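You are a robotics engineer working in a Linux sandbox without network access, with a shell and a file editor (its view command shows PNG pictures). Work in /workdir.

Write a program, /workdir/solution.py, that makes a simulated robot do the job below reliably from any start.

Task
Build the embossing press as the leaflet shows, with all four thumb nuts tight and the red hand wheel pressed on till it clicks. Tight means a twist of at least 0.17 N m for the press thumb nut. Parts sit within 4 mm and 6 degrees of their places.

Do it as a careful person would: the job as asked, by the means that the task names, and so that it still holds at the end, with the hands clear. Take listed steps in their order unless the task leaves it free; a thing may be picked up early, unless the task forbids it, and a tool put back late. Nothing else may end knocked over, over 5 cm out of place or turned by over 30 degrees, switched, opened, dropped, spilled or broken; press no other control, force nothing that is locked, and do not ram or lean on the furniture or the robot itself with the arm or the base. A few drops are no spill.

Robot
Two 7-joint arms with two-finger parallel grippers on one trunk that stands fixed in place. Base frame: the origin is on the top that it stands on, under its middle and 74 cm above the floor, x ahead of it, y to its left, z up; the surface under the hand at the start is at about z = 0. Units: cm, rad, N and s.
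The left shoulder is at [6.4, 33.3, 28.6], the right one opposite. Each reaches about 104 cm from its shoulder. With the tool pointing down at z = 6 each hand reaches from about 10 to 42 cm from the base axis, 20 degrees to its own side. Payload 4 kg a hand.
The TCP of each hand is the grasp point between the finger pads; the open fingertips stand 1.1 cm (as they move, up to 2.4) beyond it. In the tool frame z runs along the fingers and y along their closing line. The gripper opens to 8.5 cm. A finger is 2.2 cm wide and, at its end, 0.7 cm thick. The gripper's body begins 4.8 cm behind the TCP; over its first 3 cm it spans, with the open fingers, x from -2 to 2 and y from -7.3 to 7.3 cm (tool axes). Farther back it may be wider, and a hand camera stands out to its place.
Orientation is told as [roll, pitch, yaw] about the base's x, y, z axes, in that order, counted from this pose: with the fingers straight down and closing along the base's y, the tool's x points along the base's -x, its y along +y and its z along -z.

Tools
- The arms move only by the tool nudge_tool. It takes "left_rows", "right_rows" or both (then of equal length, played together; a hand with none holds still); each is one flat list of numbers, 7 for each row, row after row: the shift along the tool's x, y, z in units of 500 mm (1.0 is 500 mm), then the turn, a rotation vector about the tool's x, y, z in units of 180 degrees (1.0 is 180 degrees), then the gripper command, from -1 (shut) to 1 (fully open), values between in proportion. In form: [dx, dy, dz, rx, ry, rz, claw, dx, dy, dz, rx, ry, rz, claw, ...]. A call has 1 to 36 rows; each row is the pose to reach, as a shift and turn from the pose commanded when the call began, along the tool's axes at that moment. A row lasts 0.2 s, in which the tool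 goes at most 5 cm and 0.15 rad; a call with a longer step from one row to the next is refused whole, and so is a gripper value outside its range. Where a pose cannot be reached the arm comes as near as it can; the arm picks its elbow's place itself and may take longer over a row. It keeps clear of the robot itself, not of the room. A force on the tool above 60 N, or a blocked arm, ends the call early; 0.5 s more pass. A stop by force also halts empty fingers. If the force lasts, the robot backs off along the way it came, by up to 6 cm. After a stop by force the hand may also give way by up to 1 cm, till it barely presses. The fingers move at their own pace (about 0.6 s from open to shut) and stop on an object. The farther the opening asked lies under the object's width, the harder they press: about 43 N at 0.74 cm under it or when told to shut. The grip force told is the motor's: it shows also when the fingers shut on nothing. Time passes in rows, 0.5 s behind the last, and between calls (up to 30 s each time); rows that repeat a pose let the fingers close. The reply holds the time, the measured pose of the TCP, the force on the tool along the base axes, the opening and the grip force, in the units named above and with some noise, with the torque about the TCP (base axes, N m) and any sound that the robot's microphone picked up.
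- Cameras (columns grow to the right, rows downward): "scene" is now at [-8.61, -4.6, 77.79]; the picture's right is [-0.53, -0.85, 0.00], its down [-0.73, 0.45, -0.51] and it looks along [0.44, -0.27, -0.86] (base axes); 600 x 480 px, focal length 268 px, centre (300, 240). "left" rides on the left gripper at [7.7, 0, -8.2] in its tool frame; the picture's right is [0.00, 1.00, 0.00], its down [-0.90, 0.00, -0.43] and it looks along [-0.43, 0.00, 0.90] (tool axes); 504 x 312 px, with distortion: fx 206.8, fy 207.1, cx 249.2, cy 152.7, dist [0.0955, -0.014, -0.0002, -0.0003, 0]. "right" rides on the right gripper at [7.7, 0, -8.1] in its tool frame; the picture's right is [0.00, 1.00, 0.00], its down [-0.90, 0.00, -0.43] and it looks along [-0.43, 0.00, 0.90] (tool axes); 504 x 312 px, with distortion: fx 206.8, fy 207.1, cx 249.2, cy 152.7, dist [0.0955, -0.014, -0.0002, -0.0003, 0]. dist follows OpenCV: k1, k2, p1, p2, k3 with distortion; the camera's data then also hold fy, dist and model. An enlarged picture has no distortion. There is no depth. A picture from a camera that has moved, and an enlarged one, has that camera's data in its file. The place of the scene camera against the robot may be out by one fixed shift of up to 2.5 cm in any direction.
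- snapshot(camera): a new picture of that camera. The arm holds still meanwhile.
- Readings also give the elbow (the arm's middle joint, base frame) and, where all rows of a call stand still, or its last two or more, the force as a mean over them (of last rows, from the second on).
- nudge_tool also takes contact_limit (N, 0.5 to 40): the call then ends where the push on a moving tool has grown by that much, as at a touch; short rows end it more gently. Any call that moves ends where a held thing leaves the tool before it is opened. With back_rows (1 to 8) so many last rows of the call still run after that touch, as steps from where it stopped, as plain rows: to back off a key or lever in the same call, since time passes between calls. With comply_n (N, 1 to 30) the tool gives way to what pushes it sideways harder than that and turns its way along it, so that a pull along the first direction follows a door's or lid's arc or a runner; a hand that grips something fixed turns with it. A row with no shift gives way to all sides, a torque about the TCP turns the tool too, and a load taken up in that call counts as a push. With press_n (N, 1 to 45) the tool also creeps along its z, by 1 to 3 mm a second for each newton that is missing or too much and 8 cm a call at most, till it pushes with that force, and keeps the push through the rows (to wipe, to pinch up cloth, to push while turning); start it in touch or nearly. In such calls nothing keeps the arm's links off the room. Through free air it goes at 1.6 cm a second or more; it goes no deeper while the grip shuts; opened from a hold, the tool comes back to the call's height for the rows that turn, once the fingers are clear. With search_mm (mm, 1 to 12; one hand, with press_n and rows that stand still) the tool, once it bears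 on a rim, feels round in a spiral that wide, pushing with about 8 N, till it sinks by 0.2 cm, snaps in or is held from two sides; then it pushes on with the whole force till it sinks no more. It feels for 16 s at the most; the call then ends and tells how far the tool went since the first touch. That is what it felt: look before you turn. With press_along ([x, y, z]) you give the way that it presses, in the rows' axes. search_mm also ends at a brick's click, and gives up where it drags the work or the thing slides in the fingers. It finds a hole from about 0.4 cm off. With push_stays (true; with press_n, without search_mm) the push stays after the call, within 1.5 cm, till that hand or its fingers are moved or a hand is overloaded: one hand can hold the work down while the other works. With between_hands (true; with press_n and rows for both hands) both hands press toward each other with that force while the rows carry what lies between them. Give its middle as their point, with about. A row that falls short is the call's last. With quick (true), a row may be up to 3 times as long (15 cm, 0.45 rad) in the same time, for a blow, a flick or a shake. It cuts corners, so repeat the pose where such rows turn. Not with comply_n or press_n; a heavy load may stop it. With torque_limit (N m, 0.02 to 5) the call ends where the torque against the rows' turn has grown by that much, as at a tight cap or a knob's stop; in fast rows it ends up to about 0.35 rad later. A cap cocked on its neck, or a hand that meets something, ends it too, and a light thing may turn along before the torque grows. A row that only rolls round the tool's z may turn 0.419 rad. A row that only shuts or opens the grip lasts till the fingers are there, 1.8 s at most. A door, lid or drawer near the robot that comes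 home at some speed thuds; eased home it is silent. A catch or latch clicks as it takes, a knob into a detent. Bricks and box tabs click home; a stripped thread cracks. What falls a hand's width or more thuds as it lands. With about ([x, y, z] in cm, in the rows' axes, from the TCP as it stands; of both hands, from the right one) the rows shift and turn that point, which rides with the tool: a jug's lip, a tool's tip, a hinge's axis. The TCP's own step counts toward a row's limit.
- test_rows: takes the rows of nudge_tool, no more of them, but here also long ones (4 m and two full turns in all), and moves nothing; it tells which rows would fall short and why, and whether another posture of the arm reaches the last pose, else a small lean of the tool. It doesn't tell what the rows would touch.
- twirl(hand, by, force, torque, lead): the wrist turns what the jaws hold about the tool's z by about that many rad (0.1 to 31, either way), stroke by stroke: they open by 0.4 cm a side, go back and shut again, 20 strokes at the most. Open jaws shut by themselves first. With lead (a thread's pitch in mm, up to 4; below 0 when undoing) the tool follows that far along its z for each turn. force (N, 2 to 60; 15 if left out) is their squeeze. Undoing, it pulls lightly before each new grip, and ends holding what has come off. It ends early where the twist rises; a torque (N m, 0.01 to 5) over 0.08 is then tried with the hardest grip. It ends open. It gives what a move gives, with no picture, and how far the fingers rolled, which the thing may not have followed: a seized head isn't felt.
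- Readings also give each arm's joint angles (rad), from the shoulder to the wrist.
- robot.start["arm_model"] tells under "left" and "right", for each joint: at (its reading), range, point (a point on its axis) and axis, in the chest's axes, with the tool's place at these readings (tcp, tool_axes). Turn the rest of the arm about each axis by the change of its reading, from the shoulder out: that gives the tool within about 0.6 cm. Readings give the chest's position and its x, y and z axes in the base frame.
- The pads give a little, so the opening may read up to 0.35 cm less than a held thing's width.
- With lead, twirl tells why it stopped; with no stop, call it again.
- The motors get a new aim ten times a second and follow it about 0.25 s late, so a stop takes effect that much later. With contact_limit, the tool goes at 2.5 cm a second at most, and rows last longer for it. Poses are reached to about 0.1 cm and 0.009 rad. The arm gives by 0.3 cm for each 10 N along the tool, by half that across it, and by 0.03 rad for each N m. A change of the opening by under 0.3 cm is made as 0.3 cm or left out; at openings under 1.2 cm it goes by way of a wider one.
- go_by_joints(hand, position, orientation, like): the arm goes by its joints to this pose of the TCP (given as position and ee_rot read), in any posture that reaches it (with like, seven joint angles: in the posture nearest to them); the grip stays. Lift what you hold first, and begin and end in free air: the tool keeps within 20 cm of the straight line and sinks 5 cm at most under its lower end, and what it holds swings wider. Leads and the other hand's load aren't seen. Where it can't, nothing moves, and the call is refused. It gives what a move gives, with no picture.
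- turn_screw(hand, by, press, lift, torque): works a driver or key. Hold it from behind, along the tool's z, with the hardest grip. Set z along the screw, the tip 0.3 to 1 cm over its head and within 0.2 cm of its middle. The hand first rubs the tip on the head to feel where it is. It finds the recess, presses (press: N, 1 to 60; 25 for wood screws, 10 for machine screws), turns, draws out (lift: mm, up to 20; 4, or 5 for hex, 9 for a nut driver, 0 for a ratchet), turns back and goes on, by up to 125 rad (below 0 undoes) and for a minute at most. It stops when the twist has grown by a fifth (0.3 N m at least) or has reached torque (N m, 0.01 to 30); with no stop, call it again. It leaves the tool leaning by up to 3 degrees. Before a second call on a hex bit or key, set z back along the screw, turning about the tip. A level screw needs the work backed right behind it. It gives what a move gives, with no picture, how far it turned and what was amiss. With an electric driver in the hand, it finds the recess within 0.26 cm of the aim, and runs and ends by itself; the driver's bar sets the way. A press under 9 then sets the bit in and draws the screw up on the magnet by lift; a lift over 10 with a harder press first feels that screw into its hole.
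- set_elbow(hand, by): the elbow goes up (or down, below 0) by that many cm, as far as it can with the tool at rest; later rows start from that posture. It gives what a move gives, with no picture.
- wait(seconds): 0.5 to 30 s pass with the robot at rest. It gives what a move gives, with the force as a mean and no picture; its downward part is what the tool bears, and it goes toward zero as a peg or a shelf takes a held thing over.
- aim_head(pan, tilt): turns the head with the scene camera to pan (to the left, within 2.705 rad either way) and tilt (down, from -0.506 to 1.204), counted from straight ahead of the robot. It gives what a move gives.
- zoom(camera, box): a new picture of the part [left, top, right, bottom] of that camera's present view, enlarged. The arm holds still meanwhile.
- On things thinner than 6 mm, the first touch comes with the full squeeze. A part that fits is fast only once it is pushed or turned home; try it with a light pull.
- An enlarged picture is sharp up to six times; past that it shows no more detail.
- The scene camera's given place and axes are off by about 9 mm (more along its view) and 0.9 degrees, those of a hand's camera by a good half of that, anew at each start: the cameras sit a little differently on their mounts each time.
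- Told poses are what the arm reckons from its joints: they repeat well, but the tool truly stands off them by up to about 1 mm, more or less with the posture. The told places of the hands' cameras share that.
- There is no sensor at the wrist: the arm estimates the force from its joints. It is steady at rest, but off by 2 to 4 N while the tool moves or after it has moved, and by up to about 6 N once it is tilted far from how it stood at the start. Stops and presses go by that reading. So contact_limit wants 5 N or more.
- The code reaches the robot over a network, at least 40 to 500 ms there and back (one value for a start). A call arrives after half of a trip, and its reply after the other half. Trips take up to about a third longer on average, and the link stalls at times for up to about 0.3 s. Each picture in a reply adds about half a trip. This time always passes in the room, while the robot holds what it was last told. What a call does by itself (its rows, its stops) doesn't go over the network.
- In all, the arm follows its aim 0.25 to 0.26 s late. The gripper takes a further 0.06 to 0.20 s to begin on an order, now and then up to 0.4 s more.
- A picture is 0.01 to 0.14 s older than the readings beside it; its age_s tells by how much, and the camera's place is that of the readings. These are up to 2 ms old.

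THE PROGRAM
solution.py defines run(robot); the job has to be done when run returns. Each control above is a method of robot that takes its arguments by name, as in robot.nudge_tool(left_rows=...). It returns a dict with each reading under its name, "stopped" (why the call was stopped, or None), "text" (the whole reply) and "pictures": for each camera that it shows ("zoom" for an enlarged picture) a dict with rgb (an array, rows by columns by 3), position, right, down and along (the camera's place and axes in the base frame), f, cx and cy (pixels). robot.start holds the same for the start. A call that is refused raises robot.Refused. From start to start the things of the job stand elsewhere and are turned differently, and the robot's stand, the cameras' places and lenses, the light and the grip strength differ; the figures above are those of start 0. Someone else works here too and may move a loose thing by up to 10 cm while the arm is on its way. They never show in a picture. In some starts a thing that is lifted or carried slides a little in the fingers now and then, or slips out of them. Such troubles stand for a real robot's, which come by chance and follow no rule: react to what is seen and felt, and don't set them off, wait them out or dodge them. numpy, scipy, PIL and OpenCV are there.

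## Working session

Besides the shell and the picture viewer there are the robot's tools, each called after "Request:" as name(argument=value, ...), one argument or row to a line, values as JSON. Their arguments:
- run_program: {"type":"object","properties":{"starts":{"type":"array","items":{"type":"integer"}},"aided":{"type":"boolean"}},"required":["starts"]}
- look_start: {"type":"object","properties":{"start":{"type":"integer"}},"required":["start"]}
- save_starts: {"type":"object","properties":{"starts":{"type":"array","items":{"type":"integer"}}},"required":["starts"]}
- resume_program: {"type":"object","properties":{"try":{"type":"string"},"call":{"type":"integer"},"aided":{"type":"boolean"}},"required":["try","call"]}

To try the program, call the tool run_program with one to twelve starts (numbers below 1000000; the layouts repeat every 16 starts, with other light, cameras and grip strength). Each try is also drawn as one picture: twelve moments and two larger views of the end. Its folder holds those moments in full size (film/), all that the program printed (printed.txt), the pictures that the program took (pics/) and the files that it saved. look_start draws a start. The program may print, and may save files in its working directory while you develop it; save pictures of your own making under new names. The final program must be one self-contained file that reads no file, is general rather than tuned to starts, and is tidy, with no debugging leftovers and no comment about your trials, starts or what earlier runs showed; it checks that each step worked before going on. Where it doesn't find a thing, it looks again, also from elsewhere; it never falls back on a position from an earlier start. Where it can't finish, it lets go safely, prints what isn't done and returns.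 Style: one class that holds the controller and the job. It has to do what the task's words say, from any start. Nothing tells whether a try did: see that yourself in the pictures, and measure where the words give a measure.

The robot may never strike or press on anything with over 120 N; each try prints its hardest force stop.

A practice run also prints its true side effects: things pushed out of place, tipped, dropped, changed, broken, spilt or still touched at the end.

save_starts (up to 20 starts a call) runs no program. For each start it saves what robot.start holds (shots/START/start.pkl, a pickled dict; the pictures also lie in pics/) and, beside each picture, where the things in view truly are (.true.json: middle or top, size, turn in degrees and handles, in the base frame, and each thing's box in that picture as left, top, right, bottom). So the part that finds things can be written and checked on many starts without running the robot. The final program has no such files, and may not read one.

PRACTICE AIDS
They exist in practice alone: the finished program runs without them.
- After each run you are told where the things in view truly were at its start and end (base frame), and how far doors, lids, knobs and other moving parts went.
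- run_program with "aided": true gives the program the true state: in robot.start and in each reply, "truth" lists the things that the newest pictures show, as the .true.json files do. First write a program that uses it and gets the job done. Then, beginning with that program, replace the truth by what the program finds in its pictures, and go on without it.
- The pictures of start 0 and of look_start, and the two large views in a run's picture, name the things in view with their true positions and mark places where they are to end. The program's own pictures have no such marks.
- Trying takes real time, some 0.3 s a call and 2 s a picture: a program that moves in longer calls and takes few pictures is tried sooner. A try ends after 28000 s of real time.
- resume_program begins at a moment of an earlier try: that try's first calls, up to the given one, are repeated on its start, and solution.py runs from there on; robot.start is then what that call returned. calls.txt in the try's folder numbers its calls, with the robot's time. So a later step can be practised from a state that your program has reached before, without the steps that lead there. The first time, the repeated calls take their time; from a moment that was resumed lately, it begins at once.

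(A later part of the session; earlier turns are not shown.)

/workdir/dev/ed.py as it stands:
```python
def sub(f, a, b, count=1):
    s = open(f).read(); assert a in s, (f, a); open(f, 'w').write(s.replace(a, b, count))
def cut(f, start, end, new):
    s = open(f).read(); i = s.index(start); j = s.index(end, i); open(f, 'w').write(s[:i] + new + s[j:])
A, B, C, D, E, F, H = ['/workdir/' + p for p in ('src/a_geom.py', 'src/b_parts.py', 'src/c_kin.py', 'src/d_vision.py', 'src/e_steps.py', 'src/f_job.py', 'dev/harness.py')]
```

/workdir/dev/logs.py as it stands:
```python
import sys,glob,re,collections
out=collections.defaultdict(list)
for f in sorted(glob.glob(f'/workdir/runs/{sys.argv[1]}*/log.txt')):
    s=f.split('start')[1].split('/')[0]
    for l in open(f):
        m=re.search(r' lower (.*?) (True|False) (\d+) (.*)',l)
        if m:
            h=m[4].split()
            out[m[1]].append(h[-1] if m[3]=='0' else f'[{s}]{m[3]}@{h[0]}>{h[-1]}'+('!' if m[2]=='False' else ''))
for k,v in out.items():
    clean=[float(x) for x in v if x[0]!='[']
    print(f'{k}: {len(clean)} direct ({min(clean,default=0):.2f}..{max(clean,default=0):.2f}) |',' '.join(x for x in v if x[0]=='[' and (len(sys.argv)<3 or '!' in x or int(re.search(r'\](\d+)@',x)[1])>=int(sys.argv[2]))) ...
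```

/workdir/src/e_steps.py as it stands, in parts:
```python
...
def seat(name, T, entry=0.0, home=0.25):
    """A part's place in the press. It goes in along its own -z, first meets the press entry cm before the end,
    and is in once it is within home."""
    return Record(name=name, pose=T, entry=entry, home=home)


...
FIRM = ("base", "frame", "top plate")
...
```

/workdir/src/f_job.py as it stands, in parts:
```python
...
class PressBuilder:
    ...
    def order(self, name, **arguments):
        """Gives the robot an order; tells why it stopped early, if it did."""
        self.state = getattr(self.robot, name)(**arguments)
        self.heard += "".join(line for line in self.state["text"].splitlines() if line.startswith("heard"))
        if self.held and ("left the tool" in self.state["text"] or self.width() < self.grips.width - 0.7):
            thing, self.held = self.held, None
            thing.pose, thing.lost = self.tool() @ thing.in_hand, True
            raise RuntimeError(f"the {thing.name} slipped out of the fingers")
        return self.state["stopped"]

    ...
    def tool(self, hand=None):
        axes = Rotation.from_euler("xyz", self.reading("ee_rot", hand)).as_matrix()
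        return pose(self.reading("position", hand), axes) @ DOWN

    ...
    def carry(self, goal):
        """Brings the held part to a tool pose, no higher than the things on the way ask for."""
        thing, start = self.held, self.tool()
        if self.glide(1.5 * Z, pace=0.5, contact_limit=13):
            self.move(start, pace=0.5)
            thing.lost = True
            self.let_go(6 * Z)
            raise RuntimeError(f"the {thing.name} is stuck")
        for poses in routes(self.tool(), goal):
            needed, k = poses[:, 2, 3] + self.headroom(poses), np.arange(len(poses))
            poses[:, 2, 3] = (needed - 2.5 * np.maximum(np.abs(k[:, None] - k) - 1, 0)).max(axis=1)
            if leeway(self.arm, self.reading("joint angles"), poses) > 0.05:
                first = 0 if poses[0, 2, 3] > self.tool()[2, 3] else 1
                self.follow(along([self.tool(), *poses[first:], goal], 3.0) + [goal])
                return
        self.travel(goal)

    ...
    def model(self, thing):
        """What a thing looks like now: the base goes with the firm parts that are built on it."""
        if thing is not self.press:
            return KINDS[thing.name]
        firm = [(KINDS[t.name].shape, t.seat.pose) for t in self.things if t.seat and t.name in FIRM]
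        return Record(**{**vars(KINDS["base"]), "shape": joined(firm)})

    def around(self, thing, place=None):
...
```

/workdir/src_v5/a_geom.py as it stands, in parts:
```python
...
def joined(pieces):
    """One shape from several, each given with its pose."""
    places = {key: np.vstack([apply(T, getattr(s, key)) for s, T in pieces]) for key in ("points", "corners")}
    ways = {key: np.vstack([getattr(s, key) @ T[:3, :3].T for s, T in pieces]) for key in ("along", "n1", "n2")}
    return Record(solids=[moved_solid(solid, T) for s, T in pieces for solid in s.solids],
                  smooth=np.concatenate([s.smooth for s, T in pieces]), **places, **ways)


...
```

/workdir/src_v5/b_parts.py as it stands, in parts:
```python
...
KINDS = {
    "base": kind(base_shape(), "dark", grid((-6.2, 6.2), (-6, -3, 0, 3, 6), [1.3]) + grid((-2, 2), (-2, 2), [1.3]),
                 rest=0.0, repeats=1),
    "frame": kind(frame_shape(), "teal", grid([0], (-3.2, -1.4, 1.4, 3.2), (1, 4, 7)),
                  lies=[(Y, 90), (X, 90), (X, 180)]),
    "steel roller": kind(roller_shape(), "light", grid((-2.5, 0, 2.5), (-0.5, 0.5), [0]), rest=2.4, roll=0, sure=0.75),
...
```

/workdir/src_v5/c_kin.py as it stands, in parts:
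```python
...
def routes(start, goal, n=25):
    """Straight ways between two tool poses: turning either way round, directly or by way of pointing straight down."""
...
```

```bash
cd /workdir && for s in 92 93 95 96; do awk '/RECHECK/,0' runs/035_start$s/log.txt | grep twirl | grep -o -E "rolled: [^ ]+ / strokes: [0-9]+" | xargs; done; awk '/=== 7 /,/=== 8 /' runs/035_start96/log.txt | cut -c1-165; grep -h "track press" runs/030*/log.txt | awk '{print $6}' | sort -n | awk '{a[NR]=$1} END{print a[1],a[int(NR*.02)],a[int(NR*.1)],a[int(NR/2)],a[NR]}'
```

```text
rolled: 0.035 / strokes: 2 rolled: 0.017 / strokes: 2 rolled: 0.0 / strokes: 2 rolled: 0.279 / strokes: 2
rolled: 0.384 / strokes: 2 rolled: 0.017 / strokes: 2 rolled: 0.035 / strokes: 2 rolled: 0.035 / strokes: 2
rolled: 0.384 / strokes: 2 rolled: 0.017 / strokes: 2 rolled: 0.035 / strokes: 2 rolled: 0.017 / strokes: 2
rolled: 0.035 / strokes: 2 rolled: 0.052 / strokes: 2 rolled: 0.0 / strokes: 2 rolled: 0.035 / strokes: 2
 215  478.7 === 7 fit the die cpu 47
 219  489.0   recheck die trust [1.04 0.5 ] score 1.04 [-0.  0.02 0.01]
 225  499.5 take die 4.80 (4.8) lean 0.53 radial 37.88
 228  507.3   track die trust 0.89 sup [0.85 0.85] [-0.1 -0.02 -0.01 -0.  -0.  -0. ]
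 228  507.3   track press trust 0.68 sup [0.83 0.83] [-0.  0.09 -0.05 -0.  -0.  -0. ]
 228  507.3   track bed trust 0.99 sup [0.85 0.85] [-0.  -0.05 0.  0.  -0.  0. ]
 228  507.3   bed at [-0.  -0.05]
 232  512.4   track die trust 0.97 sup [0.92] [ 0.02 -0.  0.  -0.  -0.  -0. ]
 232  512.4   track press trust 0.54 sup [0.77 0.77] [ 0.  0.02 -0.09 -0.  -0.  0. ]
 232  512.4   track bed trust 1.10 sup [0.93] [ 0.01 -0.04 0.  0.  0.  0. ]
 232  512.4   bed at [ 0.  -0.09]
 237  535.0 # nudge_tool | the right : [-0.51, -0.45, -0.01]
 237  535.0 lower die True 1 0.34 0.00
 240  537.7   track die trust 0.93 sup [0.55 0.52 0.89] [-0.32 -0.58 0.04 -0.05 0.03 -0.02]
 240  537.7 PRINT Setback: the die was not seen in its seat.
 241  540.0 === 7 fit the die cpu 50
 241  540.0 find die [ 30.58 -39.38  5.4  75.58  0. ]
 247  553.1   examine die [ 30.58 -39.38  5.4  75.58  0. ] -> [ 30.22 -40.   5.45 74.35  4.75] trust 0.95 ev 366
 247  553.1 found die [ 30.22 -40.   5.45 74.35  4.75]
 247  553.1   plan die 4.80 cost 47.04 hindrance 43.20
 247  553.1 set aside die [ 30.22 -40.   5.45 74.35  4.75]
 250  564.5   spare 4.75 cost 3.96
 250  564.5   plan die 4.80 cost 4.87 hindrance 3.05
 250  564.5   plan die 4.80 cost 4.96 hindrance 3.05
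 250  564.5   spare 4.75 cost 3.96
 250  564.5   plan die 3.20 cost 44.43 hindrance 43.20
 250  564.5   plan die 3.20 cost 44.50 hindrance 43.20
 250  564.5   spare 4.75 cost 3.96
 250  564.5   plan die 4.80 cost 4.87 hindrance 3.05
 250  564.5   plan die 4.80 cost 4.96 hindrance 3.05
 250  564.5   spare 4.75 cost 3.96
 250  564.5   plan die 3.20 cost 44.43 hindrance 43.20
 250  564.5   plan die 3.20 cost 44.50 hindrance 43.20
 250  564.5   plan die 4.80 cost 4.96 hindrance 3.05
 253  582.6   recheck die trust [0.93 0.48] score 0.93 [ 0.01 -0.01 0.01]
 261  596.3 PRINT Setback: the jaws missed the die.
 262  598.0 === 7 fit the die cpu 67
 262  598.0 find die [ 30.23 -39.99  5.45 74.73  4.75]
 268  609.9   examine die [ 30.23 -39.99  5.45 74.73  4.75] -> [ 29.86 -41.72  5.49 75.24  4.75] trust 0.96 ev 350
 268  609.9 found die [ 29.86 -41.72  5.49 75.24  4.75]
 268  609.9   plan die 4.80 cost 9.40 hindrance 5.56
 268  609.9   plan die 4.80 cost 9.40 hindrance 5.56
 271  624.8   recheck die trust [0.86 0.48] score 0.86 [0.02 0.01 0. ]
 277  635.1 take die 4.80 (4.8) lean 4.64 radial 25.13
 280  643.2   track die trust 0.88 sup [0.84 0.84] [-0.15 -0.02 0.  0.  0.01 -0. ]
 280  643.2   track press trust 0.66 sup [0.82 0.82] [ 0.05 0.02 -0.03 -0.  -0.  0. ]
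 280  643.2   track bed trust 1.00 sup [0.85 0.85] [ 0.02 -0.13 0.  0.  0.  -0. ]
 280  643.2   bed at [ 0.03 -0.22]
 284  648.4   track die trust 0.95 sup [0.9] [ 0.01 0.  0.  -0.  0.  0. ]
 284  648.4   track press trust 0.52 sup [0.74 0.74 0.74] [-0.02 -0.01 -0.07 0.  -0.  -0. ]
 284  648.4   track bed trust 1.08 sup [0.93] [ 0.01 -0.04 0.  0.  0.  -0. ]
 284  648.4   bed at [ 0.04 -0.26]
 288  654.3 lower die True 0 0.01
 291  656.8   track die trust 1.03 sup [0.66 0.98] [ 0.39 -0.1  0.21 0.  0.02 -0. ]
 291  656.8 === 8 fit the drive roller cpu 74
0.51 0.53 0.67 0.87 1.07
```

```bash
cd /workdir && python3 dev/logs.py 03[05] | cut -c1-600; python3 dev/logs.py 020 | grep die | cut -c1-400; grep -E "examine base" runs/035_start94/log.txt | head -4 | cut -c1-150; grep -A1 FAKE runs/035_start9[345]/log.txt | grep "===" | cut -c1-90
cat > dev/p10.py <<'EOF'
from ed import *
sub(F, """        firm = [(KINDS[t.name].shape, t.seat.pose) for t in self.things if t.seat and t.name in FIRM]
        return Record(**{**vars(KINDS["base"]), "shape": joined(firm)})
""", """        firm = [(KINDS[t.name].shape, t.seat.pose) for t in self.things if t.seat and t.name in FIRM]
        return Record(**{**vars(KINDS["base"]), "shape": joined(firm), "sure": 0.68 if firm[1:] else 0.85})
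""")
sub(F, """        if self.held and ("left the tool" in""", """        if self.press and "passed its limit" in self.state["text"]:
            self.press.lost = True
        if self.held and ("left the tool" in""")
sub(F, """        for poses in routes(self.tool(), goal):
""", """        for poses in [] if self.press.lost else routes(self.tool(), goal):
""")
EOF
PYTHONPATH=dev python3 dev/p10.py
```

```text
frame: 25 direct (-0.06..0.17) | [83]1@9.09>1.12! [83]1@9.15>1.13! [86]1@9.17>1.17! [86]1@11.15>3.14! [86]1@1.36>-0.07 [88]1@9.16>1.18! [88]1@0.42>-0.11 [89]1@11.18>3.16! [89]1@2.66>0.01 [90]1@9.15>1.16! [90]1@9.16>1.09! [91]1@11.11>3.14! [92]1@11.18>9.15! [92]1@9.15>1.12! [94]1@9.17>1.15! [94]1@11.17>9.15! [94]1@9.16>1.11! [95]1@9.15>1.18! [96]1@9.15>1.17!
steel roller: 14 direct (0.00..0.04) | 
bed: 13 direct (0.00..0.15) | 
die: 13 direct (-0.10..0.11) | [96]1@0.34>0.00
drive roller: 11 direct (-0.04..0.04) | [86]1@3.29>-0.02
block: 19 direct (-0.01..0.21) | [87]1@2.13>-0.03 [87]1@0.81>-0.04 [93]1@0.83>-0.00 [94]1@1.16>0.00 [94]1@0.85>-0.02 [95]1@0.88>0.03 [95]1@1.19>0.03
top plate: 2 direct (-0.04..-0.04) | [85]1@0.38>0.01 [86]1@0.42>-0.08 [87]1@2.31>0.25! [87]1@0.38>-0.14 [89]1@2.41>0.40! [89]1@0.39>-0.04 [90]1@2.33>-0.10 [91]1@2.27>-0.11 [92]1@0.38>-0.05 [93]1@0.37>-0.07 [94]1@0.38>-0.02 [95]1@2.41>-0.01 [96]1@0.41>-0.07
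nut: 35 direct (0.55..0.67) | [83]1@1.36>0.57 [85]1@1.56>0.53 [86]1@1.61>0.61 [86]1@1.53>0.44 [86]1@1.89>0.90 [87]1@1.60>0.60 [89]1@1.60>0.62 [89]1@1.61>0.61 [90]1@1.58>0.57 [90]1@1.59>0.58 [90]1@1.64>0.62 [91]1@1.55>0.52 [91]1@1.57>0.51 [91]1@1.60>0.56
wheel: 11 direct (-0.12..0.01) | [95]1@1.57>-0.15
die: 12 direct (-0.09..0.10) | 
 439 1133.1   examine base [ 41.9 -30.96  0.  -66.72  0. ] -> [ 42.27 -31.62 -0.14 -74.99 18.05] trust 0.17 ev -1720
 480 1227.1   examine base [ 41.9 -30.96  0.  -66.72  0. ] -> [ 41.37 -31.52 -0.77 -62.99 20.55] trust 0.14 ev -1666
 521 1315.1   examine base [ 41.9 -30.96  0.  -66.72  0. ] -> [ 41.34 -31.26 -0.3 -64.6  17.13] trust 0.16 ev -1697
 562 1402.6   examine base [ 41.9 -30.96  0.  -66.72  0. ] -> [ 41.41 -31.22 -0.6 -63.8  15.63] trust 0.15 ev -1761
runs/035_start93/log.txt- 218  463.2 === 10 fit the block cpu 38
runs/035_start94/log.txt- 411 1069.4 === 14 fit the nut cpu 67
runs/035_start95/log.txt- 248  561.6 === 10 fit the block cpu 57
```

```bash
cd /workdir && ls && cat mk.sh && wc -l src/*.py && cat dev/p10.py
```

```text
dev
mk.sh
pics
runs
shots
solution.py
src
src_v1
src_v2
src_v3
src_v4
src_v5
start0
#!/bin/bash
# usage: mk.sh ['CONFIG python'] [experiment file]
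cd /workdir
cat src/a_geom.py src/b_parts.py src/c_kin.py src/d_vision.py src/e_steps.py src/f_job.py dev/harness.py > solution.py
echo "CONFIG.update($1)" >> solution.py
[ -n "$2" ] && cat $2 >> solution.py
python3 -c "import solution"
  206 src/a_geom.py
  134 src/b_parts.py
  102 src/c_kin.py
  325 src/d_vision.py
  161 src/e_steps.py
  863 src/f_job.py
 1791 total
from ed import *
sub(F, """        firm = [(KINDS[t.name].shape, t.seat.pose) for t in self.things if t.seat and t.name in FIRM]
        return Record(**{**vars(KINDS["base"]), "shape": joined(firm)})
""", """        firm = [(KINDS[t.name].shape, t.seat.pose) for t in self.things if t.seat and t.name in FIRM]
        return Record(**{**vars(KINDS["base"]), "shape": joined(firm), "sure": 0.68 if firm[1:] else 0.85})
""")
sub(F, """        if self.held and ("left the tool" in""", """        if self.press and "passed its limit" in self.state["text"]:
            self.press.lost = True
        if self.held and ("left the tool" in""")
sub(F, """        for poses in routes(self.tool(), goal):
""", """        for poses in [] if self.press.lost else routes(self.tool(), goal):
""")
```

```bash
cd /workdir && cat src/a_geom.py src/b_parts.py
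```

```text
import functools
import itertools
from types import SimpleNamespace as Record

import cv2
import numpy as np
from scipy.optimize import least_squares
from scipy.spatial import ConvexHull, KDTree
from scipy.spatial.transform import Rotation

X, Y, Z = np.eye(3)


# ---------------------------------------------------------------- poses (4 x 4 matrices, cm)

def unit(v):
    return v / np.maximum(np.linalg.norm(v, axis=-1, keepdims=True), 1e-12)


def wrap(angle):
    return (angle + np.pi) % (2 * np.pi) - np.pi


def pose(place=(0, 0, 0), axes=np.eye(3)):
    T = np.eye(4)
    T[:3, :3], T[:3, 3] = axes, place
    return T


def shift(x=0.0, y=0.0, z=0.0):
    return pose((x, y, z))


def turn(axis, angle):
    return pose(axes=cv2.Rodrigues(np.asarray(axis, float) * angle)[0])


def step(vector):
    """The pose for a shift and a rotation vector."""
    return pose(vector[:3], cv2.Rodrigues(np.array(vector[3:6], float))[0])


def vector_of(T):
    return np.r_[T[:3, 3], Rotation.from_matrix(T[:3, :3]).as_rotvec()]


def inv(T):
    return pose(-T[:3, :3].T @ T[:3, 3], T[:3, :3].T)


def apply(T, points):
    return np.asarray(points, float) @ T[:3, :3].T + T[:3, 3]


def flat(x, y, z, yaw):
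    return shift(x, y, z) @ turn(Z, yaw)


def yaw_of(T):
    return np.arctan2(T[1, 0], T[0, 0])


def on_table(T, height=0.0):
    """The pose made level at z = 0; the point at that height on its z axis stays over its place."""
    return flat(*apply(T, height * Z)[:2], 0, yaw_of(T))


def angle_between(a, b):
    return np.arccos(np.clip(unit(a) @ unit(b), -1, 1))


def between(a, b, pace, turn_pace=0.13):
    """Even steps from pose a to pose b."""
    v = vector_of(inv(a) @ b)
    n = int(np.ceil(max(np.linalg.norm(v[:3]) / pace, np.linalg.norm(v[3:]) / turn_pace, 1)))
    return [a @ step(v * (k + 1) / n) for k in range(n)]


def along(corners, pace, turn_pace=0.13):
    """Even steps through a list of poses."""
    return [T for a, b in itertools.pairwise(corners) for T in between(a, b, pace, turn_pace)]


def apart(a, b):
    """The level distance between two places."""
    return np.linalg.norm(np.asarray(a)[..., :2] - np.asarray(b)[..., :2], axis=-1)


DOWN = turn(Y, np.pi)


def heading(T):
    """The turn about z of a tool pose, told by its closing line."""
    return np.arctan2(-T[0, 1], T[1, 1])


def hanging(T):
    """The tool pose at the same place and heading, with the fingers straight down."""
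    return flat(*T[:3, 3], heading(T)) @ DOWN


# ---------------------------------------------------------------- shapes: unions of convex solids

def box(x, y, z):
    """Corners of a box; each side is a range, or a half width about zero."""
    sides = [s if np.ndim(s) else (-s, s) for s in (x, y, z)]
    return np.array(list(itertools.product(*sides)), float)


def ring(radius, z, x=0.0, y=0.0, n=24):
    a = np.arange(n) * 2 * np.pi / n
    return np.c_[x + radius * np.cos(a), y + radius * np.sin(a), np.full(n, z)]


def drum(radius, z0, z1, x=0.0, y=0.0, top=None, n=24):
    return np.r_[ring(radius, z0, x, y, n), ring(top or radius, z1, x, y, n)]


def axle(radius, x0, x1):
    return drum(radius, x0, x1)[:, [2, 0, 1]]


def slab(x, y, z0, z1, corner):
    """A plate with rounded corners."""
    return np.vstack([drum(corner, z0, z1, sx * (x - corner), sy * (y - corner), n=16)
                      for sx in (-1, 1) for sy in (-1, 1)])


def padded(points, margin):
    return (points[:, None] + margin * np.r_[np.eye(3), -np.eye(3)]).reshape(-1, 3)


def edge_samples(a, b, spacing):
    n = max(1, int(round(np.linalg.norm(b - a) / spacing)))
    return a + np.outer((np.arange(n) + 0.5) / n, b - a), np.tile((b - a) / n, (n, 1))


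def depth_in(solids, points):
    """How deep points lie in the union of the solids (below zero: outside)."""
    return np.max([-(points @ s.planes[:, :3].T + s.planes[:, 3]).max(axis=-1) for s in solids], axis=0)


def make_shape(bodies, marks=(), spacing=0.25):
    """Convex bodies and outlines drawn on level faces -> solids, and points along all edges."""
    solids, rows = [], []
    for corners in bodies:
        hull = ConvexHull(corners)
        corners_used = corners[hull.vertices]
        middle = corners_used.mean(axis=0)
        solids.append(Record(corners=corners_used, planes=np.unique(hull.equations.round(6), axis=0), middle=middle,
                             radius=np.linalg.norm(corners_used - middle, axis=1).max(),
                             low=hull.min_bound, high=hull.max_bound))
        for i, neighbours in enumerate(hull.neighbors):
            for k, j in enumerate(neighbours):
                n1, n2 = hull.equations[i, :3], hull.equations[j, :3]
                if i < j and n1 @ n2 < 0.99999:
                    p, t = edge_samples(*corners[np.delete(hull.simplices[i], k)], spacing)
                    rows.append(np.c_[p, t, np.tile(np.r_[n1, n2, n1 @ n2 > 0.85], (len(p), 1))])
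    rows = np.vstack(rows)
    p, t, n1 = rows[:, :3], unit(rows[:, 3:6]), rows[:, 6:9]
    around = (np.arange(12) + 0.5) * np.pi / 6
    probes = p + 0.01 * (np.cos(around)[:, None, None] * n1 + np.sin(around)[:, None, None] * np.cross(t, n1))
    filled = (depth_in(solids, probes) > 0).sum(axis=0)
    rows = rows[(filled < 11) & ((filled != 6) | (rows[:, 12] > 0))]
    for outline in marks:
        for a, b in zip(outline, np.roll(outline, 1, axis=0)):
            p, t = edge_samples(a, b, spacing)
            rows = np.r_[rows, np.c_[p, t, np.tile(np.r_[Z, Z, 0], (len(p), 1))]]
    return Record(solids=solids, points=rows[:, :3], along=rows[:, 3:6], n1=rows[:, 6:9], n2=rows[:, 9:12],
                  smooth=rows[:, 12] > 0, corners=np.vstack([s.corners for s in solids]))


def moved_solid(s, T):
    corners, normals = apply(T, s.corners), s.planes[:, :3] @ T[:3, :3].T
    return Record(corners=corners, planes=np.c_[normals, s.planes[:, 3] - normals @ T[:3, 3]], radius=s.radius,
                  middle=apply(T, s.middle), low=corners.min(axis=0), high=corners.max(axis=0))


def outside_of(points, places):
    """How far places lie outside the level outline of the points."""
    planes = ConvexHull(points[:, :2]).equations
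    return np.maximum((places[:, :2] @ planes[:, :2].T + planes[:, 2]).max(axis=1), 0)


def joined(pieces):
    """One shape from several, each given with its pose."""
    places = {key: np.vstack([apply(T, getattr(s, key)) for s, T in pieces]) for key in ("points", "corners")}
    ways = {key: np.vstack([getattr(s, key) @ T[:3, :3].T for s, T in pieces]) for key in ("along", "n1", "n2")}
    return Record(solids=[moved_solid(solid, T) for s, T in pieces for solid in s.solids],
                  smooth=np.concatenate([s.smooth for s, T in pieces]), **places, **ways)


def hidden(shape, T, eye, points):
    """Which points the shape at pose T hides from the eye."""
    eye, points = apply(inv(T), eye), apply(inv(T), points)
    length = np.linalg.norm(points - eye, axis=1)
    rays = (points - eye) / length[:, None]
    out = np.zeros(len(points), bool)
    for s in shape.solids:
        near = np.flatnonzero(~out & (np.linalg.norm(np.cross(rays, s.middle - eye), axis=1) < s.radius))
        slope = rays[near] @ s.planes[:, :3].T
        t = -(s.planes[:, :3] @ eye + s.planes[:, 3] + 0.012) / np.where(np.abs(slope) < 1e-9, 1e-9, slope)
        enter = np.where(slope < -1e-9, t, 0).max(axis=1)
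        leave = np.where(slope >= -1e-9, t, np.inf).min(axis=1)
        out[near] = (enter > 0) & (enter < np.minimum(leave, length[near]))
    return out


# ---------------------------------------------------------------- the kit
# The press frame has its origin under the middle of the base, the label toward -y and the wheel toward +x.

SIDES = (-1, 1)
RODS = [(sx * 4.1, sy * 2.6) for sy in SIDES for sx in SIDES]
ROD_TOP = 12.6
PRESS_HEIGHT = 13.2
LABEL = np.array([[-3.53, -5.6, 1.4], [3.53, -5.6, 1.4], [3.53, -6.74, 1.4], [-3.53, -6.74, 1.4]])


def span(side, near, far):
    return sorted((side * near, side * far))


def base_shape():
    ear = [(3.29, 4.75), (2.85, 4.75), (2.85, 5.05), (3.05, 5.25), (3.29, 5.25)]
    bodies = [box(7.17, 6.97, (0, 1.3))] + [box(3.29, span(s, 4.34, 5.28), (1.4, 4.75)) for s in SIDES]
    for x, y in RODS:
        bodies += [drum(0.275, 1.4, 10.6, x, y, n=12), drum(0.3, 10.6, 12.25, x, y, n=12),
                   drum(0.3, 12.25, ROD_TOP, x, y, top=0.2, n=12),
                   np.array([[np.sign(x) * u, np.sign(y) * v, z] for u, z in ear for v in (4.34, 5.28)])]
    return make_shape(bodies, [LABEL])


def frame_shape():
    post = [(0.625, 0), (3.58, 0), (3.58, 8.78), (0.82, 8.78), (0.625, 8.6)]
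    posts = [np.array([[x, s * y, z] for x in (-0.685, 0.685) for y, z in post]) for s in SIDES]
    return make_shape(posts + [box(0.685, 0.625, (0, 1.3))], [ring(0.325, 8.78, 0, s * 2.6, 12) for s in SIDES])


def roller_shape(*extra):
    return make_shape([axle(1.5, -3.23, 3.23), axle(0.6, -5.12, -3.23), axle(0.6, 3.23, 5.12), *extra])


def bed_shape():
    ends = [[(7.5, 0.6), (7.5, 1), (-3.3, 1), (-3.42, 0.88), (-3.42, 0.6)],
            [(-7.5, 0.6), (-7.5, 1), (-6.8, 1), (-6.68, 0.88), (-6.68, 0.6)]]
    return make_shape([box(2.8, 7.5, (0, 0.6))] + [box(span(s, 2.45, 2.8), (-6.68, -3.42), (0.6, 0.72)) for s in SIDES]
                      + [np.array([[x, y, z] for x in (-2.8, 2.8) for y, z in end]) for end in ends])


def block_shape():
    cheeks = [box(span(s, 0.74, 1.0), 1.09, (1.04, 2.2)) for s in SIDES]
    return make_shape([box(0.74, 0.58, (0.1, 2.2)), box(0.65, 0.5, (0, 0.1)), *cheeks], spacing=0.12)


def nut_shape():
    return make_shape([drum(1.125, 0.47, 1.4, top=1.145, n=32), drum(0.7, 0, 0.47)], [ring(0.308, 1.4)], spacing=0.12)


def kind(shape, colour, core, rest=0.6, repeats=2, roll=None, sure=0.85, lies=()):
    """core: points inside the coloured part; rest: height of the origin in the tray;
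    repeats: how often it looks the same in one turn about z (0: round); roll: an axis it is round about;
    sure: the score of a clear sighting; lies: the turns (axis, degrees) by which it can have fallen over."""
    turns = [np.eye(4)] + [turn(axis, np.radians(degrees)) for axis, degrees in lies]
    return Record(shape=shape, colour=colour, core=np.array(core, float), rest=rest, repeats=repeats, roll=roll,
                  sure=sure, lies=[shift(z=-apply(T, shape.corners)[:, 2].min()) @ T for T in turns])


def grid(x, y, z):
    return list(itertools.product(x, y, z))


KINDS = {
    "base": kind(base_shape(), "dark", grid((-6.2, 6.2), (-6, -3, 0, 3, 6), [1.3]) + grid((-2, 2), (-2, 2), [1.3]),
                 rest=0.0, repeats=1),
    "frame": kind(frame_shape(), "teal", grid([0], (-3.2, -1.4, 1.4, 3.2), (1, 4, 7)),
                  lies=[(Y, 90), (X, 90), (X, 180)]),
    "steel roller": kind(roller_shape(), "light", grid((-2.5, 0, 2.5), (-0.5, 0.5), [0]), rest=2.4, roll=0, sure=0.75),
    "bed": kind(bed_shape(), "light", grid((-2, 0, 2), (-6, -2, 2, 6), [0.5]), rest=1.4, repeats=1,
                lies=[(Y, 180), (X, 90), (X, -90)]),
    "die": kind(make_shape([box(2.4, 1.6, (0, 0.4))], spacing=0.15), "brass",
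                grid((-2, -0.7, 0.7, 2), (-1.3, 0, 1.3), [0.3]), rest=1.4, sure=0.95, lies=[(X, 90), (Y, 90)]),
    "drive roller": kind(roller_shape(axle(0.45, 5.12, 7.32)), "black", grid((-2.5, 0, 2.5), (-0.8, 0, 0.8), [0]),
                         rest=2.4, repeats=1, roll=0, sure=0.72),
    "block": kind(block_shape(), "orange", grid((-0.5, 0.5), (-0.3, 0.3), (0.8, 1.9)),
                  lies=[(X, 90), (Y, 90), (X, 180), (X, 66), (Y, 74)]),
    "top plate": kind(make_shape([slab(5.2, 3.7, 0, 0.8, 0.6), box(0.48, 2.32, (0.8, 2.95))],
                                 [ring(0.33, 0.8, x, y, 12) for x, y in RODS]),
                      "teal", grid((-4.4, -2.6, 2.6, 4.4), (-1.6, 0, 1.6), [0.7]) + grid((-2, 2), (-3.2, 3.2), [0.7]),
                      lies=[(Y, 155.5), (X, 122.7), (X, 90), (Y, 90)]),
    "nut": kind(nut_shape(), "brass", ring(0.75, 1.2, n=8), repeats=0, roll=2, sure=0.75,
                lies=[(X, 90), (X, 180), (X, 41)]),
    "wheel": kind(make_shape([drum(2.5, 0.7, 1.8, n=42), drum(1.14, 1.8, 2.2, n=32), drum(0.9, 0, 0.7)], spacing=0.2),
                  "red", ring(1.9, 1.6, n=12), repeats=0, roll=2, sure=0.55,
                  lies=[(X, 23.6), (X, 90), (X, 163.6), (X, 180)]),
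}
STAR = ring(0.56, 0.44, n=12) * np.tile([[1, 1, 1], [0.55, 0.55, 1]], (6, 1))
STARS = make_shape([box(2.4, 1.6, (0, 0.4))], [STAR + p for p in grid((-1.37, 0, 1.37), (-0.68, 0.68), [0])], 0.1)


# ---------------------------------------------------------------- the hand, in its tool frame

OPEN = 8.5


def tip_length(width):
    """How far the fingertips stand beyond the TCP; they swing forward as they shut."""
    return np.sqrt(5.71 ** 2 - (width / 2 - 0.49) ** 2) - 3.25


@functools.cache
def hand_shape(width):
    y, tip = width / 2, tip_length(width)
    elbow = -8.6 + 0.3 * (OPEN - width)
    bodies = [np.r_[box(1.5, 2.1, (-5.0, -4.8)), box(1.5, 4.1, (-10, -7.5))], drum(3.8, -17, -10, n=12),
              drum(4.7, -34, -17, n=12), box((-5.6, -3), 2.0, (-12, -8.2)), box((6.3, 9.8), 1.4, (-11.6, -8.3)),
              box((3.5, 7), 0.6, (-12.6, -10.2)), box((3, 8.3), 4.6, (-17.2, -13.4))]
    for s in SIDES:
        bodies += [box(1.1, span(s, y, y + 0.7), (tip - 3.75, tip)),
                   box(1.1, span(s, y + 0.7, y + 1.35), (tip - 3.75, tip - 0.6)),
                   np.r_[box(1.5, span(s, y + 0.1, y + 1.5), (tip - 5, tip - 3.75)),
                         box(1.5, span(s, y + 2, y + 3.2), (tip - 5.4, tip - 4.5))],
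                   np.r_[box(1.8, span(s, y + 0.15, y + 1.35), (tip - 5.4, tip - 5.2)),
                         box(1.95, span(s, 0.6, 1.95), (-8.2, -7.4))],
                   np.r_[box(1.4, span(s, y + 2, y + 3.2), (tip - 5.4, tip - 5.2)),
                         box(1.5, span(s, 5.6, 7.0), (elbow - 0.6, elbow + 0.4))]]
    return make_shape(bodies, spacing=0.5)


def clearance(a, A, b, B):
    """Roughly the least gap between shape a at pose A and shape b at pose B."""
    least = 5.0
    for one, other, T in ((a, b, inv(B) @ A), (b, a, inv(A) @ B)):
        points = apply(T, np.r_[one.points, one.corners])
        for s in other.solids:
            near = points[((points > s.low - least) & (points < s.high + least)).all(axis=1)]
            if len(near):
                least = min(least, max(0.0, -depth_in([s], near).max()))
            if least == 0:
                return least
    return least
```

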